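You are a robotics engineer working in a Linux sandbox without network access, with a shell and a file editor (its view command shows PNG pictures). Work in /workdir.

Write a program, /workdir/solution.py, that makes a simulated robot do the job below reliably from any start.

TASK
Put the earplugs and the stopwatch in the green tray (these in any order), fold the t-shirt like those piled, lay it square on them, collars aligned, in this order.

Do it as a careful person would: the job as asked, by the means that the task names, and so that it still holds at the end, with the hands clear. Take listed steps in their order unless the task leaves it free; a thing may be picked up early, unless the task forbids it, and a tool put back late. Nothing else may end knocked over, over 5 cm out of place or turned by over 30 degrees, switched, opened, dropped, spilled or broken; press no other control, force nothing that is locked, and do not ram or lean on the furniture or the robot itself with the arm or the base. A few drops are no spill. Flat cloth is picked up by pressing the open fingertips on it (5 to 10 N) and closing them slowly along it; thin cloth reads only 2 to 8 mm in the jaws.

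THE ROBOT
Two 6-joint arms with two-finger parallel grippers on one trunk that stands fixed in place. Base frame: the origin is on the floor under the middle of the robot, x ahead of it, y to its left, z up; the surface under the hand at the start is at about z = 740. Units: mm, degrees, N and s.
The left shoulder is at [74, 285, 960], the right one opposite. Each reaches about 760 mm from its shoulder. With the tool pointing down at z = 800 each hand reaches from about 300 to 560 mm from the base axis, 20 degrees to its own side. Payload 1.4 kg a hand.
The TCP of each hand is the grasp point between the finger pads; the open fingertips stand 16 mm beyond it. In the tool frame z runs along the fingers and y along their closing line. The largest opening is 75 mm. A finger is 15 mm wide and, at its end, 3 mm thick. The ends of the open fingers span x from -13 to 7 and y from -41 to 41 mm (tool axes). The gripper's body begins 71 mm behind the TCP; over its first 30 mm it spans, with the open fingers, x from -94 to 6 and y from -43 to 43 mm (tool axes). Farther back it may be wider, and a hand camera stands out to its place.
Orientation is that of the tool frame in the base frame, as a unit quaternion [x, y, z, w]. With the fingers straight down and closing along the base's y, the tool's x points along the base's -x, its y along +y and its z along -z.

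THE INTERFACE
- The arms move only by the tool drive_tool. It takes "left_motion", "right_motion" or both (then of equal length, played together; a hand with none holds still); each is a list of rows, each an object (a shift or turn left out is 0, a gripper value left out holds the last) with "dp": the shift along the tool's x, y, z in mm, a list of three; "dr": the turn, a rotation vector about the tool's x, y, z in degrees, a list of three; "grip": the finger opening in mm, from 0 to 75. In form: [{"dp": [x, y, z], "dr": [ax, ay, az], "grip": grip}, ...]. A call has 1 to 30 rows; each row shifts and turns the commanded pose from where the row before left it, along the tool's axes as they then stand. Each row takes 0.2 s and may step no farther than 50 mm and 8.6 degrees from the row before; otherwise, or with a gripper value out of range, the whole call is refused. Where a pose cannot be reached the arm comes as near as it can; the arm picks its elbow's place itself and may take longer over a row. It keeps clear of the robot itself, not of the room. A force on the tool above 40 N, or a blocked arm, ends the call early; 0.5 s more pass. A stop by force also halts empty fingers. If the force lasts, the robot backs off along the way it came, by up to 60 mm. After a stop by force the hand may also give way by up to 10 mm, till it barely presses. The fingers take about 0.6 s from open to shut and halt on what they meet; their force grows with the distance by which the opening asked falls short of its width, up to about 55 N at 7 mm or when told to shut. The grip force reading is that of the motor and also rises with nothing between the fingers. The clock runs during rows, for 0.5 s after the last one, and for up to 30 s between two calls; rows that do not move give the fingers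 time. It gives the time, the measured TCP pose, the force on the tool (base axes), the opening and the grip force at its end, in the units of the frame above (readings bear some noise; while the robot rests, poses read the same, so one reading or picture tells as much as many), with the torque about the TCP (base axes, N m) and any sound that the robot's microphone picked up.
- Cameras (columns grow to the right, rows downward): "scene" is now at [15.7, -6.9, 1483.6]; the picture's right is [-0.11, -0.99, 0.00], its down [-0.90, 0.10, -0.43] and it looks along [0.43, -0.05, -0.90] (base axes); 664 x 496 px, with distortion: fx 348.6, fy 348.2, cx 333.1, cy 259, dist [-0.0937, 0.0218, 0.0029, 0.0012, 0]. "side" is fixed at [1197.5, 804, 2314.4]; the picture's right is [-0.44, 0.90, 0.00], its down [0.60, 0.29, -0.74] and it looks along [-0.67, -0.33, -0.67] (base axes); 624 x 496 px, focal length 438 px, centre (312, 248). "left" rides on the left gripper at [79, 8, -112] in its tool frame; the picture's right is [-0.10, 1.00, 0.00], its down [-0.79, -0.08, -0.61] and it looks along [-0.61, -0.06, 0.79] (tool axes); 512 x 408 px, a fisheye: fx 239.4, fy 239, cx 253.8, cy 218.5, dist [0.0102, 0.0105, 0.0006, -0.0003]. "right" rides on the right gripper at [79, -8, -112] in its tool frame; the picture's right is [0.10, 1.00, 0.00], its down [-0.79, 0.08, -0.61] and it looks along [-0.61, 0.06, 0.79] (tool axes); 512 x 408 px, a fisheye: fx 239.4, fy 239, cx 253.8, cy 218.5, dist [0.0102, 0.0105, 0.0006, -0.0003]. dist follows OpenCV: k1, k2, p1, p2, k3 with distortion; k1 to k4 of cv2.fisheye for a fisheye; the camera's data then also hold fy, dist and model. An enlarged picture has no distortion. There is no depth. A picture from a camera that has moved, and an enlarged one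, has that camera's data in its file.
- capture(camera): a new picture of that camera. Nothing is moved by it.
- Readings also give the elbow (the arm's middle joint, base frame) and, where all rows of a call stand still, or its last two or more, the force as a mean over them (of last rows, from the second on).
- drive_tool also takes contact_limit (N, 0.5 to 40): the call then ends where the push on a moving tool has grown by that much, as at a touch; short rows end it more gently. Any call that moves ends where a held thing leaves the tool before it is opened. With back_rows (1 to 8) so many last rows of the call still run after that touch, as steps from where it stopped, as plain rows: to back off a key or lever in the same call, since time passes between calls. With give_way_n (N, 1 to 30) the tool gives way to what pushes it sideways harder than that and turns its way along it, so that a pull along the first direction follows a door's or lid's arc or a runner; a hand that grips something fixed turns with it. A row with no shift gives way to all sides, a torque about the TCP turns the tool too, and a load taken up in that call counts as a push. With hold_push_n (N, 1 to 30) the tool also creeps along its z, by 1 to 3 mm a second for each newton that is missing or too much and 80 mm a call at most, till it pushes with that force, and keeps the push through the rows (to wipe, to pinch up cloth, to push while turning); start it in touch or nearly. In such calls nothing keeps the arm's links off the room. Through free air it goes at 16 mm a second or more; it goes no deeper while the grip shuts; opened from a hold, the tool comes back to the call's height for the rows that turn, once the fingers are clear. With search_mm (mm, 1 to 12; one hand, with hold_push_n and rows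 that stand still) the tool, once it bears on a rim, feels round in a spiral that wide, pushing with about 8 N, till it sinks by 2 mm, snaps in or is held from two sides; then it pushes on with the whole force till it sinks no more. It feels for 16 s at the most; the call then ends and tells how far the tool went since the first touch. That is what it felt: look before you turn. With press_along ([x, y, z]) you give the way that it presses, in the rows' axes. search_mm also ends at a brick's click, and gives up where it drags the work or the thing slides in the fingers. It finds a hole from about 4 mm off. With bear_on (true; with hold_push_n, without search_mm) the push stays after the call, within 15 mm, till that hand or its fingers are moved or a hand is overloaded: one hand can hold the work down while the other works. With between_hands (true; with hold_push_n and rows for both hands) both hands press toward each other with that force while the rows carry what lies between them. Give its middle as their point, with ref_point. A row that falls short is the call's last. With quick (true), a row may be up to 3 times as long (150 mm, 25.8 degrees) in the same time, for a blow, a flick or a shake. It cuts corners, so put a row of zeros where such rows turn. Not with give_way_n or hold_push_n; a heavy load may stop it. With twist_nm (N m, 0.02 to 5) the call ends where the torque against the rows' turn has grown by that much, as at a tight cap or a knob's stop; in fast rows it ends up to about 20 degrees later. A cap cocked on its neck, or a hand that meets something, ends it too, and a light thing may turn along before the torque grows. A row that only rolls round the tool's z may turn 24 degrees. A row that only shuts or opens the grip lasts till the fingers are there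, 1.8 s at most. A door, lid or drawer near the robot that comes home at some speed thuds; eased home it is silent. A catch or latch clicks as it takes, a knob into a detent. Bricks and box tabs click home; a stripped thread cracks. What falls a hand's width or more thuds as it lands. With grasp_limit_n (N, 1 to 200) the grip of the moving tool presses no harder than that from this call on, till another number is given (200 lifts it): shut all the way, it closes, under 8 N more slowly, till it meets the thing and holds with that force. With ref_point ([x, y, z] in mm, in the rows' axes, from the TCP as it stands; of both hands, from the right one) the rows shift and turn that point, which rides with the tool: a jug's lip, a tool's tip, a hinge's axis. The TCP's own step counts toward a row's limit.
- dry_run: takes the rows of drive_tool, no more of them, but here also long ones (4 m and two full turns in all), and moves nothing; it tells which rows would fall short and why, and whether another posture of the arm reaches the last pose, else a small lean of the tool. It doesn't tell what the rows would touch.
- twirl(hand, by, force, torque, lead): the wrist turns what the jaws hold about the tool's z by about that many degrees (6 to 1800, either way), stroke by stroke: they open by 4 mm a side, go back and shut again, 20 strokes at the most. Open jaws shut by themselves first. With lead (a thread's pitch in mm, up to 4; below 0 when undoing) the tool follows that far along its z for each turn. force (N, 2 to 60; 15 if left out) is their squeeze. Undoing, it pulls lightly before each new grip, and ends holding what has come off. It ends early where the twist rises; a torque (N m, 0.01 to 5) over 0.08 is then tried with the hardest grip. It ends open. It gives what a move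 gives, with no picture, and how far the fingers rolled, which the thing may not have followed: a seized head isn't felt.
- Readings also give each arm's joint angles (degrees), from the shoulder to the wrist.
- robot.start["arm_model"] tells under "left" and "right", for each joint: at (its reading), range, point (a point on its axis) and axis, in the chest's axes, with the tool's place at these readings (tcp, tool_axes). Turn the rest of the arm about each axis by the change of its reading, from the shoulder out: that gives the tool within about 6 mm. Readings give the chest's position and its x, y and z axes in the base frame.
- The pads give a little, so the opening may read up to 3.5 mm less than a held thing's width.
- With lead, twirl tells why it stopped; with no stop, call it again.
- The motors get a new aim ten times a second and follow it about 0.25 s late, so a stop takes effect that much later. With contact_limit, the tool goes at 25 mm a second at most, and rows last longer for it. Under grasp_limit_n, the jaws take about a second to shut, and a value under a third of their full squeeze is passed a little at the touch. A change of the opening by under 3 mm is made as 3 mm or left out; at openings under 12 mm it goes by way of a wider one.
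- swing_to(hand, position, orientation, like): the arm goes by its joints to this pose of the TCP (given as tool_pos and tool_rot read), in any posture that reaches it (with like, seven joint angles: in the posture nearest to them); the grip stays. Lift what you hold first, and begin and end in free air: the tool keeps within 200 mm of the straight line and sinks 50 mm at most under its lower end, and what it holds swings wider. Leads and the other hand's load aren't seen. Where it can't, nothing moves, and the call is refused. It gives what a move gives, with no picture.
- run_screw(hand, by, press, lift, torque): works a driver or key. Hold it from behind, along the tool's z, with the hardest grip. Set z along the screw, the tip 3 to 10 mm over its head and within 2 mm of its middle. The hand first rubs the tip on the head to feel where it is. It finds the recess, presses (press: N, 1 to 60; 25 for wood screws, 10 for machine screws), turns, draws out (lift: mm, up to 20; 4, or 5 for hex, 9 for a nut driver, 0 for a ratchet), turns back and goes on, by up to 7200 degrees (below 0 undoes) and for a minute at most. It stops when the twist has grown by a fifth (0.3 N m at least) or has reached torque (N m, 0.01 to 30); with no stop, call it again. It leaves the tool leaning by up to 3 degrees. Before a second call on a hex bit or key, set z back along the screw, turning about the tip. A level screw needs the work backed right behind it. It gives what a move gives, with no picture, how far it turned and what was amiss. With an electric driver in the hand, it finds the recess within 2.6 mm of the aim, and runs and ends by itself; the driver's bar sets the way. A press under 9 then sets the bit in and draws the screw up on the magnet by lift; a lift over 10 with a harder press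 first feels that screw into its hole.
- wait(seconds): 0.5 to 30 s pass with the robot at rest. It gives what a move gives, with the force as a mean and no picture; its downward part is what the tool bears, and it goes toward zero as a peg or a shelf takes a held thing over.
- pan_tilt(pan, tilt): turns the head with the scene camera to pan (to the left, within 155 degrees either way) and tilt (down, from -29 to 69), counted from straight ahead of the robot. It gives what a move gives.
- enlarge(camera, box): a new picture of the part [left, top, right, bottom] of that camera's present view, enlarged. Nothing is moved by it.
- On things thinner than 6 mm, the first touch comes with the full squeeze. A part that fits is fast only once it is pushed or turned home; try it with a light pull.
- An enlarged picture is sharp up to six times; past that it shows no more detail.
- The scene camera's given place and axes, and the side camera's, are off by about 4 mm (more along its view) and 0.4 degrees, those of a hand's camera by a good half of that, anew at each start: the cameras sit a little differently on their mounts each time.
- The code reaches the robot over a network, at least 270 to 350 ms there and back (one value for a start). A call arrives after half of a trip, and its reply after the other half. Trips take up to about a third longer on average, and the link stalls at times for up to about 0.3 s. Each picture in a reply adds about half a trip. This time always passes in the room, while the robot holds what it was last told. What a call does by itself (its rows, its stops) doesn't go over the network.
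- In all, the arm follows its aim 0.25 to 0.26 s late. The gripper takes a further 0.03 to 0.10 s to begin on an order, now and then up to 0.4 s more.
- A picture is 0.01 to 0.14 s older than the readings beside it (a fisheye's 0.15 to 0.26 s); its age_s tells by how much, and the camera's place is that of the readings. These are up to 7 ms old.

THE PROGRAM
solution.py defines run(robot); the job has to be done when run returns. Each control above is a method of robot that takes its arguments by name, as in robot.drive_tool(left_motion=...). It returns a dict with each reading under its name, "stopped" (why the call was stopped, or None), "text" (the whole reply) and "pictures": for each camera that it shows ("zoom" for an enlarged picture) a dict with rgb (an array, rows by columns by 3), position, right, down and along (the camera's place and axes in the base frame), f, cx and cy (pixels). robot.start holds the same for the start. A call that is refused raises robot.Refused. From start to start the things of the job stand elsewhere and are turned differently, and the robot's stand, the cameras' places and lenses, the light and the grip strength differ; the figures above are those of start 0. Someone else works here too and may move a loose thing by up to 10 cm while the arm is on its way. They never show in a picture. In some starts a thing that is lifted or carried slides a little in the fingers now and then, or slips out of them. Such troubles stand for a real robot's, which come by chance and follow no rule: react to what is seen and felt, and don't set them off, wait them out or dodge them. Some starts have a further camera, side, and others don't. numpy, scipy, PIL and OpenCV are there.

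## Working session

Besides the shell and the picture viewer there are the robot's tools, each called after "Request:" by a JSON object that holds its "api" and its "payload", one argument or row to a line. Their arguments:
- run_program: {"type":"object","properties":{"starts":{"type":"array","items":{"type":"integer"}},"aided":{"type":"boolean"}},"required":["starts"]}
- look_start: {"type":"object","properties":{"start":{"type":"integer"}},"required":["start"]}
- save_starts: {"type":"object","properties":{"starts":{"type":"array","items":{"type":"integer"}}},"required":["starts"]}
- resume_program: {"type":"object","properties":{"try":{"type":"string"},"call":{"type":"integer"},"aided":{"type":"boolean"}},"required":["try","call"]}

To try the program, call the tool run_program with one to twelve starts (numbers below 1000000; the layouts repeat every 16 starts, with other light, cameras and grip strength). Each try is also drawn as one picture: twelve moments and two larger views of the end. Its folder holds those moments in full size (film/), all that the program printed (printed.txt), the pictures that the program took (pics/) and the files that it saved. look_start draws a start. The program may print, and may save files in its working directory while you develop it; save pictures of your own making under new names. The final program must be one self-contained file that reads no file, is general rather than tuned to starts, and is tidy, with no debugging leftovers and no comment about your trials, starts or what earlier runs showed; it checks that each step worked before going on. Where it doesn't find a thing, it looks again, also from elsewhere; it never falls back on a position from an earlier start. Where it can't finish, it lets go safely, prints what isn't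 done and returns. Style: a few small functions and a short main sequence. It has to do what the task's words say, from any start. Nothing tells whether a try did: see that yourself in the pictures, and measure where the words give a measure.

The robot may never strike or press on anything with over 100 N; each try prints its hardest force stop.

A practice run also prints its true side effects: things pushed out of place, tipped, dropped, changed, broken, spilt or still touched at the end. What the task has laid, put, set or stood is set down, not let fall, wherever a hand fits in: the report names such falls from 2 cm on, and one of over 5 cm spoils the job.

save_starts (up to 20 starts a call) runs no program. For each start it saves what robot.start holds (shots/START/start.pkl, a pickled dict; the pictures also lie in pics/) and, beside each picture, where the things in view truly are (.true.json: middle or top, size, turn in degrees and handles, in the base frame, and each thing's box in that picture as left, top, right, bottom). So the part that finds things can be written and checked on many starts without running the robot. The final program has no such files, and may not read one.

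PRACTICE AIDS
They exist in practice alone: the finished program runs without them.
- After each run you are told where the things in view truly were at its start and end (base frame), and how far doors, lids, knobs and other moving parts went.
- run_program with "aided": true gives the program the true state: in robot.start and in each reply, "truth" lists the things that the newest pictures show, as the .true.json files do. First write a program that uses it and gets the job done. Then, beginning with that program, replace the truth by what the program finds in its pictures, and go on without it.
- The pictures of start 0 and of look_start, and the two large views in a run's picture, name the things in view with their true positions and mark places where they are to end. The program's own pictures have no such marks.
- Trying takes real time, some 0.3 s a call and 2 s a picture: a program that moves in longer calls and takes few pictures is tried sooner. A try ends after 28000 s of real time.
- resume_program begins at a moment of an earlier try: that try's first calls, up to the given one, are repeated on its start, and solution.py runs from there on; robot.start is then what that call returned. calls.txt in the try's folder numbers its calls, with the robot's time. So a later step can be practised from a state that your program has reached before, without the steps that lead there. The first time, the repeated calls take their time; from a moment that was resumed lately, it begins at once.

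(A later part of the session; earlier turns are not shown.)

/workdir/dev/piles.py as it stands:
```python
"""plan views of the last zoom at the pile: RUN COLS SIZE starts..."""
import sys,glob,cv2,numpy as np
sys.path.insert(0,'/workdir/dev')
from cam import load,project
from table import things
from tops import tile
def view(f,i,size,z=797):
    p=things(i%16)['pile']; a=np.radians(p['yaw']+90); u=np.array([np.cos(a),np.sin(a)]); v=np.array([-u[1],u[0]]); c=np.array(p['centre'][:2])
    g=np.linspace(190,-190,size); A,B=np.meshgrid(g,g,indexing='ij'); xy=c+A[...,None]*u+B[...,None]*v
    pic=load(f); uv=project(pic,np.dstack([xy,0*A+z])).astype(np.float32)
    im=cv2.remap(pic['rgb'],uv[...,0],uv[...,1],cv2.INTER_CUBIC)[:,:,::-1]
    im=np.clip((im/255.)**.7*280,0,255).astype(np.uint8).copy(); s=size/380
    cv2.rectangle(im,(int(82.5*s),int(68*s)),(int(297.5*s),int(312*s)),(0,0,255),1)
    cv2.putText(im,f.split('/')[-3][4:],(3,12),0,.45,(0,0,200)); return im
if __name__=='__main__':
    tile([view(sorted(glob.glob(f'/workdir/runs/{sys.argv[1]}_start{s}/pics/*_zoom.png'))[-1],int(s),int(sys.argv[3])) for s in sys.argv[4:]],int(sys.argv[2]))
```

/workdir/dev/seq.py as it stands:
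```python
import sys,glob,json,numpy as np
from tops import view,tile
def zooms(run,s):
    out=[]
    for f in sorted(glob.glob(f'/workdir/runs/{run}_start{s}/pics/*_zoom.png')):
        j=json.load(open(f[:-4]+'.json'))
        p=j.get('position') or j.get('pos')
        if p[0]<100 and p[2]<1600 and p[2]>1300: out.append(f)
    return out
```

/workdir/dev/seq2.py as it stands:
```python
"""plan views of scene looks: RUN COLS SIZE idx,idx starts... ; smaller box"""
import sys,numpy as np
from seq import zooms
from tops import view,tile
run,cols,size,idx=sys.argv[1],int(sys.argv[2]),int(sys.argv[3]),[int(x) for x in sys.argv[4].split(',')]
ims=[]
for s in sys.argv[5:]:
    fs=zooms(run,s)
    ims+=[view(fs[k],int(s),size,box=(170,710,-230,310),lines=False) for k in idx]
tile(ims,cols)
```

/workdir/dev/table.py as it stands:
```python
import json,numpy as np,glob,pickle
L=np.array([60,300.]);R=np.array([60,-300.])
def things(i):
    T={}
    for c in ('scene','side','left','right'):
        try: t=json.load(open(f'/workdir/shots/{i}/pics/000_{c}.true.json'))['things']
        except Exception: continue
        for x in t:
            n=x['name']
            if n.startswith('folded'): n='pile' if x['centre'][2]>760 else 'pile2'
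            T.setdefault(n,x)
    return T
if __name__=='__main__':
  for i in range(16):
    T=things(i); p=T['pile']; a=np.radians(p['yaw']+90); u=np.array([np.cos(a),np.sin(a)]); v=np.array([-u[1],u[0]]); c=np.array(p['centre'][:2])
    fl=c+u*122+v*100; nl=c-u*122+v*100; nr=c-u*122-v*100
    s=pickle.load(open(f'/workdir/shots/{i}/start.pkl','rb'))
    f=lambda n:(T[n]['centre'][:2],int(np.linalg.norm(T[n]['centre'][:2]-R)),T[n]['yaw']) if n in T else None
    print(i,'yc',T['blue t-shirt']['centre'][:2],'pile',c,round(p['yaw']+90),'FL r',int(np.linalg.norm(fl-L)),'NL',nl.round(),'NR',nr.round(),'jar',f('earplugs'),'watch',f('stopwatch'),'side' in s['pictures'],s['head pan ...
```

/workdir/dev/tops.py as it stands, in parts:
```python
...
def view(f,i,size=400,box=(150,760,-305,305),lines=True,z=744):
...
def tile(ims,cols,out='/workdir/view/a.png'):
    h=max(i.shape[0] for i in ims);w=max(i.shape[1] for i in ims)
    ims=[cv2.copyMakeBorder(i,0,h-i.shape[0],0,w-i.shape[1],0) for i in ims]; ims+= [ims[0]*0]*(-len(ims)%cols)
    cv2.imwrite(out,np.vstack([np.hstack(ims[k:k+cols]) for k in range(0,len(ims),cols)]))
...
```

Request:
{"api": "run_program", "payload": {
  "starts": [0,4,9,2,7,3,13,12,6,5,15,11],
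  "aided": true
}}

```text
start 0: the program ran to its end; ended at 173 s after 76 calls; force stops 0; side effects: none; picture: runs/015_start0/film.png
truly, at the start (base frame, mm): earplugs middle [576.0, -532.0, 762.0], turned -110.0 degrees; odds tray top [505.0, 320.0, 744.0], turned 0.0 degrees; stopwatch middle [500.0, -392.0, 750.0], turned 13.0 degrees; blue t-shirt middle [444.0, -70.0, 742.0], its own corners (two of the hem, then the upper outer ends) [[191.0, -261.0, 742.0], [178.0, 103.0, 742.0], [561.0, 209.0, 743.0], [580.0, -340.0, 743.0]], the middle of its top edge [668.0, -62.0, 742.0], 100% lying open; folded blue t-shirt middle [303.0, -453.0, 771.0], turned -89.0 degrees; folded blue t-shirt middle [312.0, -460.0, 750.0], turned -91.0 degrees; green tray middle [505.0, 320.0, 757.0], turned 0.0 degrees
truly, at the end (base frame, mm): earplugs middle [576.0, -532.0, 762.0], turned -110.0 degrees; odds tray top [505.0, 320.0, 744.0], turned 0.0 degrees; stopwatch middle [500.0, -392.0, 750.0], turned 13.0 degrees; blue t-shirt middle [267.0, -448.0, 796.0], its own corners (two of the hem, then the upper outer ends) [[409.0, -390.0, 798.0], [437.0, -466.0, 794.0], [264.0, -421.0, 790.0], [282.0, -456.0, 786.0]], the middle of its top edge [313.0, -455.0, 821.0], 26% lying open; folded blue t-shirt middle [304.0, -447.0, 771.0], turned -85.0 degrees; folded blue t-shirt middle [317.0, -451.0, 750.0], turned -88.0 degrees; green tray middle [505.0, 320.0, 757.0], turned 0.0 degrees
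arch=0.35 inset=40 press=4
gap 4.4 
gap 3.9 
line 102 15 line 98 4 strip 204 0.9 3.0 top 680 gap 3.0 2.8 hem 323 318 
packet 394 -72 178 258 227 0.95 slid 95 -13 12 4 11 3 
packet 363 -78 -102 244 241 0.84 slid 106 -14 12 3 11 2 
packet 353 -90 -18 258 189 0.91 s-6 s+2 gap 6.2 4.4 JUMP left 0 52 z 279 263 250 over y-106 l89 t-106 5.3 | y-2 l12 t2 4.4 | end l y-14 l75 t-63 0 -3 14 5.3 |

start 4: the program ran to its end; ended at 172 s after 76 calls; force stops 0; side effects: none; picture: runs/015_start4/film.png
truly, at the start (base frame, mm): earplugs middle [573.0, -492.0, 762.0], turned 88.0 degrees; odds tray top [505.0, 370.0, 744.0], turned 0.0 degrees; stopwatch middle [549.0, -407.0, 750.0], turned 6.0 degrees; blue t-shirt middle [444.0, -20.0, 742.0], its own corners (two of the hem, then the upper outer ends) [[191.0, -211.0, 742.0], [178.0, 153.0, 742.0], [561.0, 259.0, 743.0], [580.0, -290.0, 743.0]], the middle of its top edge [668.0, -12.0, 742.0], 100% lying open; folded blue t-shirt middle [306.0, -377.0, 771.0], turned -85.0 degrees; folded blue t-shirt middle [320.0, -381.0, 750.0], turned -87.0 degrees
truly, at the end (base frame, mm): earplugs middle [573.0, -492.0, 762.0], turned 88.0 degrees; odds tray top [505.0, 370.0, 744.0], turned 0.0 degrees; stopwatch middle [549.0, -407.0, 750.0], turned 6.0 degrees; blue t-shirt middle [288.0, -382.0, 797.0], its own corners (two of the hem, then the upper outer ends) [[390.0, -294.0, 790.0], [415.0, -437.0, 789.0], [299.0, -358.0, 789.0], [281.0, -389.0, 787.0]], the middle of its top edge [392.0, -366.0, 805.0], 25% lying open; folded blue t-shirt middle [306.0, -375.0, 771.0], turned -84.0 degrees; folded blue t-shirt middle [320.0, -378.0, 750.0], turned -87.0 degrees; green tray middle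 [505.0, 370.0, 757.0], turned 0.0 degrees; plug-on coil middle [162.0, -960.0, 753.0], turned -90.0 degrees; plug-on coil middle [162.0, -1015.0, 753.0], turned -82.0 degrees
arch=0.5 inset=40 press=7
gap 4.2 
gap 4.1 
line 98 2 line 99 12 strip 200 1.4 3.5 top 690 gap 2.2 3.9 hem 305 304 
packet 404 -30 178 238 218 0.98 slid 94 -19 7 2 6 2 
packet 395 -29 -94 234 225 0.9 slid 96 -14 7 6 6 4 
packet 357 -23 -11 228 201 0.9 REG 0.53 s+4 s-12 STOP close stopped in row 5 (left hand): the arm was blocked (arm near the other arm); the commanded pose is now the measured one []
gap 12.6 13.4 STOP lift stopped in row 5 (right hand): the held thing left the tool; the commanded pose is now the measured one []
z 22 39 9 over y-16 l54 t-105 12.2 | y4 l11 t26 12.9 |

start 9: the program ran to its end; ended at 170 s after 75 calls; force stops 0; side effects: none; picture: runs/015_start9/film.png
truly, at the start (base frame, mm): earplugs middle [708.0, -242.0, 762.0], turned -101.0 degrees; odds tray top [505.0, 470.0, 744.0], turned 0.0 degrees; stopwatch middle [533.0, -452.0, 750.0], turned 119.0 degrees; blue t-shirt middle [444.0, 80.0, 742.0], its own corners (two of the hem, then the upper outer ends) [[191.0, -111.0, 742.0], [178.0, 253.0, 742.0], [561.0, 359.0, 743.0], [580.0, -190.0, 743.0]], the middle of its top edge [668.0, 88.0, 742.0], 100% lying open; folded blue t-shirt middle [307.0, -261.0, 771.0], turned -84.0 degrees; folded blue t-shirt middle [321.0, -264.0, 750.0], turned -87.0 degrees; plug-on coil middle [162.0, -860.0, 753.0], turned -90.0 degrees
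truly, at the end (base frame, mm): earplugs middle [708.0, -242.0, 762.0], turned -101.0 degrees; odds tray top [505.0, 470.0, 744.0], turned 0.0 degrees; stopwatch middle [533.0, -452.0, 750.0], turned 119.0 degrees; blue t-shirt middle [288.0, -256.0, 799.0], its own corners (two of the hem, then the upper outer ends) [[377.0, -192.0, 783.0], [387.0, -300.0, 793.0], [265.0, -263.0, 786.0], [303.0, -221.0, 786.0]], the middle of its top edge [405.0, -226.0, 783.0], 24% lying open; plug-on coil middle [162.0, -860.0, 753.0], turned -90.0 degrees; green tray middle [505.0, 470.0, 757.0], turned 0.0 degrees; plug-on coil middle [162.0, -915.0, 753.0], turned -82.0 degrees; folded blue t-shirt middle [307.0, -261.0, 771.0], turned -84.0 degrees; folded blue t-shirt middle [321.0, -264.0, 750.0], turned -87.0 degrees; plug-on coil middle [162.0, -973.0, 753.0], turned -96.0 degrees
arch=0.65 inset=40 press=4
gap 4.2 end l y-13 l20 t-29 2 -3 9 4.0 | 
gap 2.9 
line 91 15 line 104 -6 strip 195 -0.2 0.6 top 671 REG 0.53 gap 4.0 4.0 hem 289 287 
packet 392 66 -176 226 224 0.96 slid 91 -12 6 9 4 10 
packet 358 65 -89 222 228 0.93 slid 91 -1 3 8 1 9 
packet 350 85 -7 229 216 0.9 s-2 s-28 gap 7.8 8.2 z 223 227 203 over y6 l35 t-67 6.9 | y5 l10 t34 8.0 | end r y4 l29 t46 -16 2 -4 7.8 |

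start 2: the program ran to its end; ended at 171 s after 76 calls; force stops 0; side effects: none; picture: runs/015_start2/film.png
truly, at the start (base frame, mm): earplugs middle [679.0, -493.0, 762.0], turned -138.0 degrees; odds tray top [505.0, 320.0, 744.0], turned 0.0 degrees; stopwatch middle [545.0, -482.0, 750.0], turned -63.0 degrees; blue t-shirt middle [444.0, -70.0, 742.0], its own corners (two of the hem, then the upper outer ends) [[191.0, -261.0, 742.0], [178.0, 103.0, 742.0], [561.0, 209.0, 743.0], [580.0, -340.0, 743.0]], the middle of its top edge [668.0, -62.0, 742.0], 100% lying open; folded blue t-shirt middle [316.0, -426.0, 771.0], turned -98.0 degrees; folded blue t-shirt middle [325.0, -442.0, 750.0], turned -101.0 degrees
truly, at the end (base frame, mm): earplugs middle [679.0, -493.0, 762.0], turned -138.0 degrees; odds tray top [505.0, 320.0, 744.0], turned 0.0 degrees; stopwatch middle [545.0, -482.0, 750.0], turned -63.0 degrees; blue t-shirt middle [292.0, -414.0, 797.0], its own corners (two of the hem, then the upper outer ends) [[442.0, -369.0, 787.0], [407.0, -506.0, 795.0], [277.0, -406.0, 801.0], [291.0, -428.0, 790.0]], the middle of its top edge [390.0, -425.0, 788.0], 27% lying open; folded blue t-shirt middle [316.0, -426.0, 771.0], turned -98.0 degrees; folded blue t-shirt middle [325.0, -442.0, 750.0], turned -101.0 degrees; green tray middle [505.0, 320.0, 757.0], turned 0.0 degrees
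arch=0.35 inset=55 press=7
gap 2.7 
gap 4.1 
line 102 15 line 100 7 strip 208 -1.2 2.0 top 677 r e -3 12 -6 at 1 0 -3 | gap 1.4 3.1 hem 270 267 end l y-111 l22 t-109 2 1 0 0.7 | 
packet 352 -64 -174 249 227 0.97 slid 84 -19 6 5 6 3 
packet 354 -71 -95 242 225 0.94 slid 90 -15 8 5 6 2 
packet 347 -71 -19 246 221 0.88 REG 0.51 s+2 s-8 gap 6.5 6.1 z 263 263 240 over y-27 l56 t-97 6.1 | y-9 l10 t9 4.8 |

start 7: the program ran to its end; ended at 171 s after 76 calls; force stops 0; side effects: none; picture: runs/015_start7/film.png
truly, at the start (base frame, mm): earplugs middle [561.0, -399.0, 762.0], turned 136.0 degrees; odds tray top [505.0, 370.0, 744.0], turned 0.0 degrees; stopwatch middle [697.0, -322.0, 750.0], turned 90.0 degrees; blue t-shirt middle [444.0, -20.0, 742.0], its own corners (two of the hem, then the upper outer ends) [[191.0, -211.0, 742.0], [178.0, 153.0, 742.0], [561.0, 259.0, 743.0], [580.0, -290.0, 743.0]], the middle of its top edge [668.0, -12.0, 742.0], 100% lying open; folded blue t-shirt middle [303.0, -379.0, 771.0], turned -80.0 degrees; folded blue t-shirt middle [316.0, -377.0, 750.0], turned -82.0 degrees
truly, at the end (base frame, mm): earplugs middle [561.0, -399.0, 762.0], turned 136.0 degrees; odds tray top [505.0, 370.0, 744.0], turned 0.0 degrees; stopwatch middle [697.0, -322.0, 750.0], turned 90.0 degrees; blue t-shirt middle [280.0, -366.0, 797.0], its own corners (two of the hem, then the upper outer ends) [[386.0, -301.0, 783.0], [420.0, -399.0, 793.0], [290.0, -368.0, 786.0], [302.0, -359.0, 786.0]], the middle of its top edge [374.0, -347.0, 788.0], 25% lying open; folded blue t-shirt middle [305.0, -379.0, 771.0], turned -80.0 degrees; folded blue t-shirt middle [319.0, -378.0, 750.0], turned -82.0 degrees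; green tray middle [505.0, 370.0, 757.0], turned 0.0 degrees; plug-on coil middle [162.0, -960.0, 753.0], turned -90.0 degrees
arch=0.5 inset=55 press=4
gap 4.1 
gap 4.1 
line 101 11 line 104 -1 strip 207 -0.5 0.7 top 682 gap 3.0 2.6 hem 305 305 
packet 403 -23 -176 246 238 0.95 slid 88 -12 7 5 7 3 
packet 390 -30 -102 238 234 0.93 slid 103 -8 7 3 7 1 
packet 362 -22 -15 239 218 0.94 s-6 s-4 STOP close stopped in row 7 (left hand): the arm was blocked (arm near the other arm); the commanded pose is now the measured one []
gap 7.0 4.4 z 210 240 207 over y13 l56 t-111 6.7 | y10 l12 t28 4.4 | end l y9 l50 t-49 -10 -2 2 6.7 |

start 3: the program ran to its end; ended at 176 s after 70 calls; force stops 0; side effects: none; picture: runs/015_start3/film.png
truly, at the start (base frame, mm): earplugs middle [624.0, -451.0, 762.0], turned -145.0 degrees; odds tray top [505.0, 470.0, 744.0], turned 0.0 degrees; stopwatch middle [536.0, -267.0, 750.0], turned 127.0 degrees; blue t-shirt middle [444.0, 80.0, 742.0], its own corners (two of the hem, then the upper outer ends) [[191.0, -111.0, 742.0], [178.0, 253.0, 742.0], [561.0, 359.0, 743.0], [580.0, -190.0, 743.0]], the middle of its top edge [668.0, 88.0, 742.0], 100% lying open; folded blue t-shirt middle [308.0, -247.0, 771.0], turned -92.0 degrees; folded blue t-shirt middle [317.0, -258.0, 750.0], turned -95.0 degrees; plug-on coil middle [162.0, -860.0, 753.0], turned -90.0 degrees
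truly, at the end (base frame, mm): earplugs middle [624.0, -451.0, 762.0], turned -145.0 degrees; odds tray top [505.0, 470.0, 744.0], turned 0.0 degrees; stopwatch middle [536.0, -267.0, 750.0], turned 127.0 degrees; blue t-shirt middle [355.0, 127.0, 753.0], its own corners (two of the hem, then the upper outer ends) [[467.0, 151.0, 747.0], [434.0, 9.0, 746.0], [402.0, 132.0, 755.0], [338.0, 202.0, 748.0]], the middle of its top edge [435.0, 115.0, 784.0], 26% lying open; plug-on coil middle [162.0, -860.0, 753.0], turned -90.0 degrees; plug-on coil middle [162.0, -915.0, 753.0], turned -82.0 degrees; green tray middle [505.0, 470.0, 757.0], turned 0.0 degrees; plug-on coil middle [162.0, -973.0, 753.0], turned -96.0 degrees; folded blue t-shirt middle [308.0, -247.0, 771.0], turned -92.0 degrees; folded blue t-shirt middle [317.0, -258.0, 750.0], turned -95.0 degrees; plug-on coil middle [162.0, -1028.0, 753.0], turned -86.0 degrees
arch=0.65 inset=55 press=7
l e -2 -14 -1 at 3 1 -1 | gap 3.9 
gap 2.7 
line 102 2 line 93 -6 strip 193 1.4 -0.1 top 679 gap 2.3 3.5 hem 319 316 
packet 403 72 168 225 234 0.92 slid 95 -22 6 8 10 8 
packet 387 86 -114 211 232 0.93 slid 40 -9 6 4 20 3 
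packet 384 95 -95 209 226 0.91 STOP slide None ["left  as far as the arm can: row 15 (row 15: the arm would meet the robot's body; short by 10.0 mm and 3.0 degrees)"]
slid 87 -25 6 6 14 6 
packet 365 108 -24 224 224 0.82 STOP slide None ["left ed as far as the arm can: row 5 (row 5: the arm would meet the robot's body; short by 11.0 mm and 4.0 degrees)"]
slid 12 7 10 6 14 5 STOP off None ["left ed as far as the arm can: row 3 (row 3: the arm would meet the robot's body; short by 13.0 mm and 2.0 degrees)"]

Error  -180, at_z([400 if hem else 360, pile['centre'][1] + 360]), P)
                         ~~~~~~~~~~^^^^^^^^^^^^^^^^^^^^^^^^^^^^^^^^^^^^^^^^^^^^^^^^^^^^^^^^^^^^^^^^^^^^^^^^^^^^^^^^^^^^^^^^^^^^
  File "solution.py", line 730, in turn_round
    raise RuntimeError('not turned')
RuntimeError: not turned

start 13: the program ran to its end; ended at 194 s after 79 calls; force stops 0; side effects: none; picture: runs/015_start13/film.png
truly, at the start (base frame, mm): earplugs middle [772.0, -371.0, 762.0], turned 26.0 degrees; odds tray top [505.0, 320.0, 744.0], turned 0.0 degrees; stopwatch middle [550.0, -468.0, 750.0], turned -4.0 degrees; blue t-shirt middle [444.0, -70.0, 742.0], its own corners (two of the hem, then the upper outer ends) [[191.0, -261.0, 742.0], [178.0, 103.0, 742.0], [561.0, 209.0, 743.0], [580.0, -340.0, 743.0]], the middle of its top edge [668.0, -62.0, 742.0], 100% lying open; folded blue t-shirt middle [327.0, -453.0, 771.0], turned -91.0 degrees; folded blue t-shirt middle [336.0, -462.0, 750.0], turned -94.0 degrees; green tray middle [505.0, 320.0, 757.0], turned 0.0 degrees
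truly, at the end (base frame, mm): earplugs middle [772.0, -371.0, 762.0], turned 26.0 degrees; odds tray top [505.0, 320.0, 744.0], turned 0.0 degrees; stopwatch middle [550.0, -468.0, 750.0], turned -4.0 degrees; blue t-shirt middle [335.0, -391.0, 784.0], its own corners (two of the hem, then the upper outer ends) [[423.0, -401.0, 794.0], [431.0, -522.0, 791.0], [344.0, -324.0, 768.0], [272.0, -322.0, 759.0]], the middle of its top edge [327.0, -243.0, 742.0], 34% lying open; folded blue t-shirt middle [328.0, -453.0, 771.0], turned -92.0 degrees; folded blue t-shirt middle [337.0, -463.0, 750.0], turned -95.0 degrees; green tray middle [505.0, 320.0, 757.0], turned 0.0 degrees; plug-on coil middle [162.0, -1010.0, 753.0], turned -90.0 degrees
hang=0 tang=30 inset=40 press=4
gap 3.6 
gap 4.0 
strip 194 1.0 1.7 top 674 slid 2 -4 10 4 9 4 line 98 13 line 93 -3 strip 195 -1.0 0.8 top 758 REG 0.39 gap 4.4 4.4 neck 689 -69 
packet 559 -74 0 236 196 0.98 slid 93 -4 15 7 11 7 
packet 474 -74 79 233 207 0.94 slid 105 -5 12 6 9 5 
packet 400 -95 165 242 189 0.94 REG 0.28 s-26 s-32 gap 3.6 4.8 z 263 257 0 over y-84 l68 t-82 3.6 | y68 l8 t-72 4.4 | 
SHORT left [ 444. -374.  816.] 3.2

start 12: the program ran to its end; ended at 193 s after 79 calls; force stops 0; side effects: none; picture: runs/015_start12/film.png
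truly, at the start (base frame, mm): earplugs middle [708.0, -354.0, 762.0], turned -62.0 degrees; odds tray top [505.0, 370.0, 744.0], turned 0.0 degrees; stopwatch middle [534.0, -364.0, 750.0], turned -90.0 degrees; blue t-shirt middle [444.0, -20.0, 742.0], its own corners (two of the hem, then the upper outer ends) [[191.0, -211.0, 742.0], [178.0, 153.0, 742.0], [561.0, 259.0, 743.0], [580.0, -290.0, 743.0]], the middle of its top edge [668.0, -12.0, 742.0], 100% lying open; folded blue t-shirt middle [297.0, -413.0, 771.0], turned -94.0 degrees; folded blue t-shirt middle [306.0, -425.0, 750.0], turned -96.0 degrees; green tray middle [505.0, 370.0, 757.0], turned 0.0 degrees
truly, at the end (base frame, mm): earplugs middle [708.0, -354.0, 762.0], turned -62.0 degrees; odds tray top [505.0, 370.0, 744.0], turned 0.0 degrees; stopwatch middle [534.0, -364.0, 750.0], turned -90.0 degrees; blue t-shirt middle [321.0, -351.0, 782.0], its own corners (two of the hem, then the upper outer ends) [[425.0, -374.0, 797.0], [385.0, -476.0, 810.0], [341.0, -282.0, 768.0], [301.0, -279.0, 767.0]], the middle of its top edge [321.0, -198.0, 742.0], 35% lying open; folded blue t-shirt middle [297.0, -413.0, 771.0], turned -94.0 degrees; folded blue t-shirt middle [306.0, -425.0, 750.0], turned -96.0 degrees; green tray middle [505.0, 370.0, 757.0], turned 0.0 degrees; plug-on coil middle [162.0, -960.0, 753.0], turned -90.0 degrees
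hang=35 tang=30 inset=40 press=7
gap 4.1 
gap 2.2 end r y18 l29 t26 0 0 1 1.9 | 
strip 202 0.4 -0.3 top 680 slid 2 -3 13 7 12 8 line 114 -2 line 87 3 strip 201 0.7 0.4 top 757 gap 4.4 4.4 neck 682 -75 
packet 561 -14 4 233 212 0.95 slid 90 -13 14 8 7 7 
packet 480 -31 83 228 229 0.89 slid 95 -16 12 7 7 4 
packet 417 -59 162 228 201 0.91 s-26 s-4 gap 7.0 4.4 z 249 244 0 over y-96 l66 t-89 6.7 | y70 l8 t-62 4.4 | end l y-71 l70 t-77 -1 -9 17 6.3 |

start 6: the program ran to its end; ended at 194 s after 78 calls; force stops 0; side effects: none; picture: runs/015_start6/film.png
truly, at the start (base frame, mm): earplugs middle [702.0, -249.0, 762.0], turned -159.0 degrees; odds tray top [505.0, 470.0, 744.0], turned 0.0 degrees; stopwatch middle [543.0, -313.0, 750.0], turned -127.0 degrees; blue t-shirt middle [444.0, 80.0, 742.0], its own corners (two of the hem, then the upper outer ends) [[191.0, -111.0, 742.0], [178.0, 253.0, 742.0], [561.0, 359.0, 743.0], [580.0, -190.0, 743.0]], the middle of its top edge [668.0, 88.0, 742.0], 100% lying open; folded blue t-shirt middle [312.0, -266.0, 771.0], turned -88.0 degrees; folded blue t-shirt middle [322.0, -273.0, 750.0], turned -90.0 degrees
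truly, at the end (base frame, mm): earplugs middle [702.0, -249.0, 762.0], turned -159.0 degrees; odds tray top [505.0, 470.0, 744.0], turned 0.0 degrees; stopwatch middle [543.0, -313.0, 750.0], turned -127.0 degrees; blue t-shirt middle [337.0, -216.0, 787.0], its own corners (two of the hem, then the upper outer ends) [[419.0, -266.0, 792.0], [432.0, -353.0, 788.0], [353.0, -159.0, 794.0], [319.0, -144.0, 794.0]], the middle of its top edge [342.0, -79.0, 742.0], 32% lying open; plug-on coil middle [162.0, -860.0, 753.0], turned -90.0 degrees; green tray middle [505.0, 470.0, 757.0], turned 0.0 degrees; plug-on coil middle [162.0, -915.0, 753.0], turned -82.0 degrees; folded blue t-shirt middle [312.0, -267.0, 771.0], turned -88.0 degrees; plug-on coil middle [162.0, -973.0, 753.0], turned -96.0 degrees; folded blue t-shirt middle [322.0, -273.0, 750.0], turned -90.0 degrees
hang=0 tang=0 inset=40 press=4
gap 4.6 
gap 3.0 
strip 189 0.3 2.0 top 681 slid 2 1 6 4 5 3 line 95 -3 line 92 10 strip 189 1.6 3.2 top 762 l e 0 -1 7 at 15 -9 5 | gap 4.6 3.4 neck 689 -73 
packet 581 77 5 247 201 0.9 slid 94 -3 8 7 4 7 
packet 485 79 96 235 201 0.95 slid 88 -4 8 7 8 6 
packet 405 87 169 245 194 0.92 REG 0.51 s-28 s-6 gap 3.4 6.8 z 226 261 0 over y-83 l38 t-72 3.0 | y89 l20 t2 6.5 |

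start 5: the program ran to its end; ended at 209 s after 86 calls; force stops 0; side effects: none; picture: runs/015_start5/film.png
truly, at the start (base frame, mm): earplugs middle [577.0, -360.0, 762.0], turned -34.0 degrees; odds tray top [555.0, 370.0, 744.0], turned 0.0 degrees; stopwatch middle [571.0, -466.0, 750.0], turned -107.0 degrees; blue t-shirt middle [494.0, -20.0, 742.0], its own corners (two of the hem, then the upper outer ends) [[241.0, -211.0, 742.0], [228.0, 153.0, 742.0], [611.0, 259.0, 743.0], [630.0, -290.0, 743.0]], the middle of its top edge [718.0, -12.0, 742.0], 100% lying open; folded blue t-shirt middle [360.0, -378.0, 771.0], turned -95.0 degrees; folded blue t-shirt middle [369.0, -391.0, 750.0], turned -98.0 degrees
truly, at the end (base frame, mm): earplugs middle [577.0, -360.0, 762.0], turned -34.0 degrees; odds tray top [555.0, 370.0, 744.0], turned 0.0 degrees; stopwatch middle [571.0, -466.0, 750.0], turned -107.0 degrees; blue t-shirt middle [349.0, -314.0, 784.0], its own corners (two of the hem, then the upper outer ends) [[457.0, -284.0, 803.0], [461.0, -462.0, 817.0], [347.0, -259.0, 785.0], [268.0, -252.0, 768.0]], the middle of its top edge [301.0, -174.0, 742.0], 35% lying open; folded blue t-shirt middle [360.0, -378.0, 771.0], turned -95.0 degrees; folded blue t-shirt middle [369.0, -391.0, 750.0], turned -98.0 degrees; green tray middle [555.0, 370.0, 757.0], turned 0.0 degrees
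hang=35 tang=0 inset=55 press=7
l e -4 -8 16 at 6 -1 5 | gap 2.9 
gap 2.9 
strip 204 -3.0 0.5 top 747 slid -1 -1 -8 8 -9 8 line 116 13 line 83 8 strip 205 -3.5 0.2 top 770 l e 4 -14 6 at 4 -2 0 | gap 4.0 3.8 neck 685 -85 end l y-55 l36 t-47 6 -5 15 3.6 | 
packet 575 -23 2 245 226 0.92 slid 90 -6 -6 9 1 8 
packet 481 -30 87 241 235 0.9 slid 88 -4 0 7 0 6 
packet 399 -34 160 243 204 0.92 slid 20 17 2 7 -9 5 
packet 378 -23 179 247 212 0.91 REG 0.14 s-8 s-6 gap 6.1 7.1 z 270 251 0 over y-88 l47 t-77 6.1 | y77 l7 t-4 6.7 |

start 15: the program ran to its end; ended at 194 s after 78 calls; force stops 0; side effects: none; picture: runs/015_start15/film.png
truly, at the start (base frame, mm): earplugs middle [689.0, -348.0, 762.0], turned 107.0 degrees; odds tray top [505.0, 470.0, 744.0], turned 0.0 degrees; stopwatch middle [464.0, -489.0, 750.0], turned 71.0 degrees; blue t-shirt middle [444.0, 80.0, 742.0], its own corners (two of the hem, then the upper outer ends) [[191.0, -111.0, 742.0], [178.0, 253.0, 742.0], [561.0, 359.0, 743.0], [580.0, -190.0, 743.0]], the middle of its top edge [668.0, 88.0, 742.0], 100% lying open; folded blue t-shirt middle [335.0, -284.0, 771.0], turned -107.0 degrees; folded blue t-shirt middle [341.0, -295.0, 750.0], turned -110.0 degrees; plug-on coil middle [162.0, -860.0, 753.0], turned -90.0 degrees; plug-on coil middle [162.0, -915.0, 753.0], turned -82.0 degrees
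truly, at the end (base frame, mm): earplugs middle [689.0, -348.0, 762.0], turned 107.0 degrees; odds tray top [505.0, 470.0, 744.0], turned 0.0 degrees; stopwatch middle [464.0, -489.0, 750.0], turned 71.0 degrees; blue t-shirt middle [328.0, -293.0, 798.0], its own corners (two of the hem, then the upper outer ends) [[491.0, -278.0, 784.0], [400.0, -321.0, 809.0], [305.0, -254.0, 815.0], [292.0, -312.0, 786.0]], the middle of its top edge [362.0, -276.0, 821.0], 24% lying open; plug-on coil middle [162.0, -860.0, 753.0], turned -90.0 degrees; green tray middle [505.0, 470.0, 757.0], turned 0.0 degrees; plug-on coil middle [162.0, -915.0, 753.0], turned -82.0 degrees; folded blue t-shirt middle [335.0, -284.0, 771.0], turned -107.0 degrees; folded blue t-shirt middle [341.0, -295.0, 750.0], turned -110.0 degrees; plug-on coil middle [162.0, -973.0, 753.0], turned -96.0 degrees
hang=0 tang=30 inset=55 press=4
gap 3.7 
gap 3.9 
strip 191 0.8 0.9 top 682 slid 2 -2 1 10 1 12 line 104 -10 line 88 19 strip 193 4.0 4.0 top 766 REG 0.24 gap 6.2 4.8 neck 702 -64 
packet 602 88 9 243 197 0.91 slid 93 3 6 15 5 13 
packet 503 80 92 232 207 0.91 slid 99 1 7 11 3 10 
packet 415 78 162 232 185 0.9 REG 0.41 s-20 s-10 gap 7.1 4.6 z 254 248 229 over y-107 l64 t-108 6.9 | y73 l12 t7 4.4 |

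start 11: the program ran to its end; ended at 203 s after 78 calls; force stops 0; side effects: none; picture: runs/015_start11/film.png
truly, at the start (base frame, mm): earplugs middle [555.0, -331.0, 762.0], turned -1.0 degrees; odds tray top [555.0, 470.0, 744.0], turned 0.0 degrees; stopwatch middle [561.0, -462.0, 750.0], turned 17.0 degrees; blue t-shirt middle [494.0, 80.0, 742.0], its own corners (two of the hem, then the upper outer ends) [[241.0, -111.0, 742.0], [228.0, 253.0, 742.0], [611.0, 359.0, 743.0], [630.0, -190.0, 743.0]], the middle of its top edge [718.0, 88.0, 742.0], 100% lying open; folded blue t-shirt middle [347.0, -315.0, 771.0], turned -96.0 degrees; folded blue t-shirt middle [356.0, -328.0, 750.0], turned -98.0 degrees; plug-on coil middle [212.0, -860.0, 753.0], turned -90.0 degrees
truly, at the end (base frame, mm): earplugs middle [555.0, -331.0, 762.0], turned -1.0 degrees; odds tray top [555.0, 470.0, 744.0], turned 0.0 degrees; stopwatch middle [561.0, -462.0, 750.0], turned 17.0 degrees; blue t-shirt middle [318.0, -306.0, 801.0], its own corners (two of the hem, then the upper outer ends) [[467.0, -298.0, 792.0], [416.0, -392.0, 802.0], [267.0, -320.0, 805.0], [296.0, -348.0, 804.0]], the middle of its top edge [332.0, -327.0, 807.0], 26% lying open; plug-on coil middle [212.0, -860.0, 753.0], turned -90.0 degrees; plug-on coil middle [212.0, -915.0, 753.0], turned -82.0 degrees; green tray middle [555.0, 470.0, 757.0], turned 0.0 degrees; folded blue t-shirt middle [347.0, -315.0, 771.0], turned -96.0 degrees; folded blue t-shirt middle [356.0, -328.0, 750.0], turned -98.0 degrees; plug-on coil middle [212.0, -973.0, 753.0], turned -96.0 degrees; plug-on coil middle [212.0, -1028.0, 753.0], turned -86.0 degrees
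hang=35 tang=30 inset=55 press=7
gap 3.4 
r e 15 0 12 at 7 1 0 | gap 3.9 
line 102 1 line 80 9 strip 186 2.2 4.4 top 755 REG 0.49 gap 6.2 4.8 neck 644 -111 
packet 539 74 7 238 211 0.95 slid 87 -9 4 5 4 3 
packet 487 52 84 230 219 0.89 slid 97 -6 6 5 5 4 
packet 416 33 160 241 188 0.86 slid 29 11 8 8 7 8 
packet 412 44 173 243 191 0.9 s-16 s+4 gap 7.3 6.2 z 268 256 193 over y-95 l61 t-92 6.7 | y81 l16 t-1 5.0 | end l y-74 l55 t-85 -1 -7 11 6.7 |
```

```bash
cd /workdir; sed -i 's/if p\[0\]<100 and p\[2\]<1600 and p\[2\]>1300/if abs(p[0])<100 and abs(p[1])<100/' dev/seq.py; cat > dev/seq3.py <<'EOF'
"""plan views of scene looks: RUN COLS SIZE idx,idx starts... ; box x 170..800"""
import sys,numpy as np
from seq import zooms
from tops import view,tile
run,cols,size,idx=sys.argv[1],int(sys.argv[2]),int(sys.argv[3]),[int(x) for x in sys.argv[4].split(',')]
ims=[]
for s in sys.argv[5:]:
    fs=zooms(run,s)
    ims+=[view(fs[k],int(s),size,box=(190,790,-280,320),lines=False) for k in idx]
tile(ims,cols)
EOF
python dev/seq2.py 015 6 320 2,4,5,6,7,8 0 4 9 2 7 3
```

```text
(no output)
```

View /workdir/view/a.png

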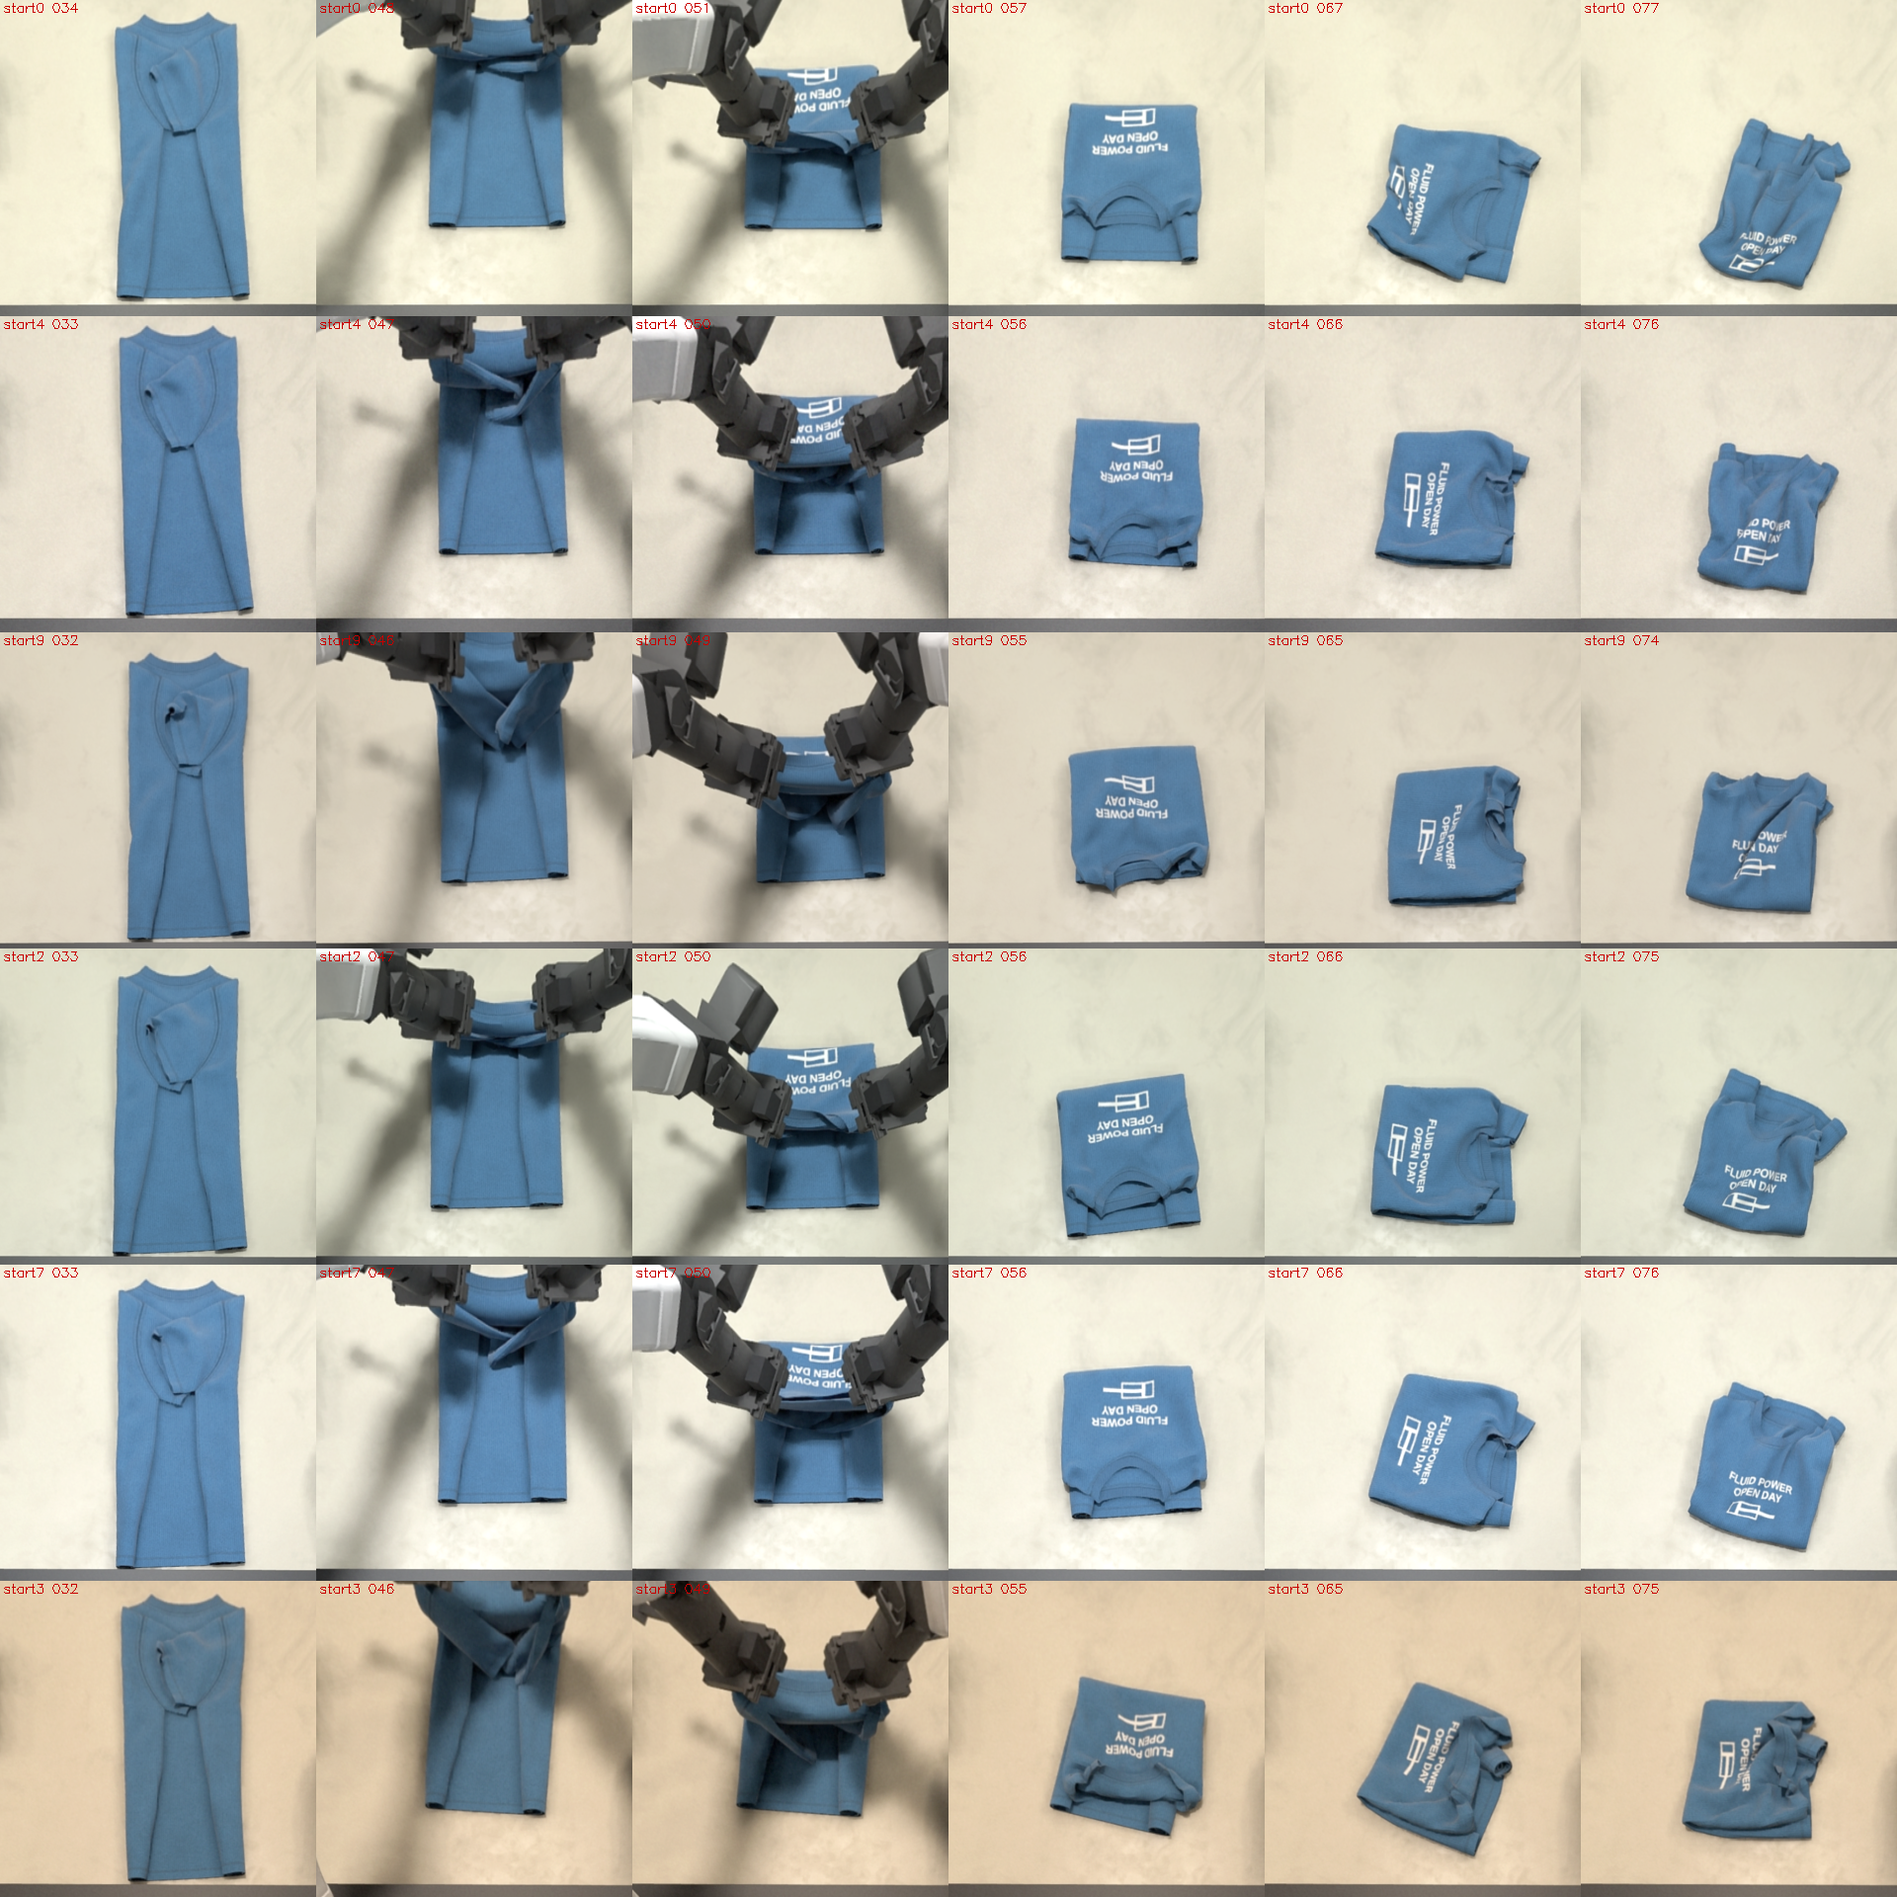

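```bash
cd /workdir; python dev/seq3.py 015 6 320 3,4,5,6,7 13 12 6 5 15; cp view/a.png view/b.png; python dev/seq3.py 015 5 380 3,4,5,6,7 13 12 6 5 15; python dev/piles.py 015 6 300 0 4 9 2 7 3 13 12 6 5 15 11; cp view/a.png view/c.png;  python dev/seq3.py 015 5 380 3,4,5,6,7 13 12 6 5 15
```

```text
(no output)
```

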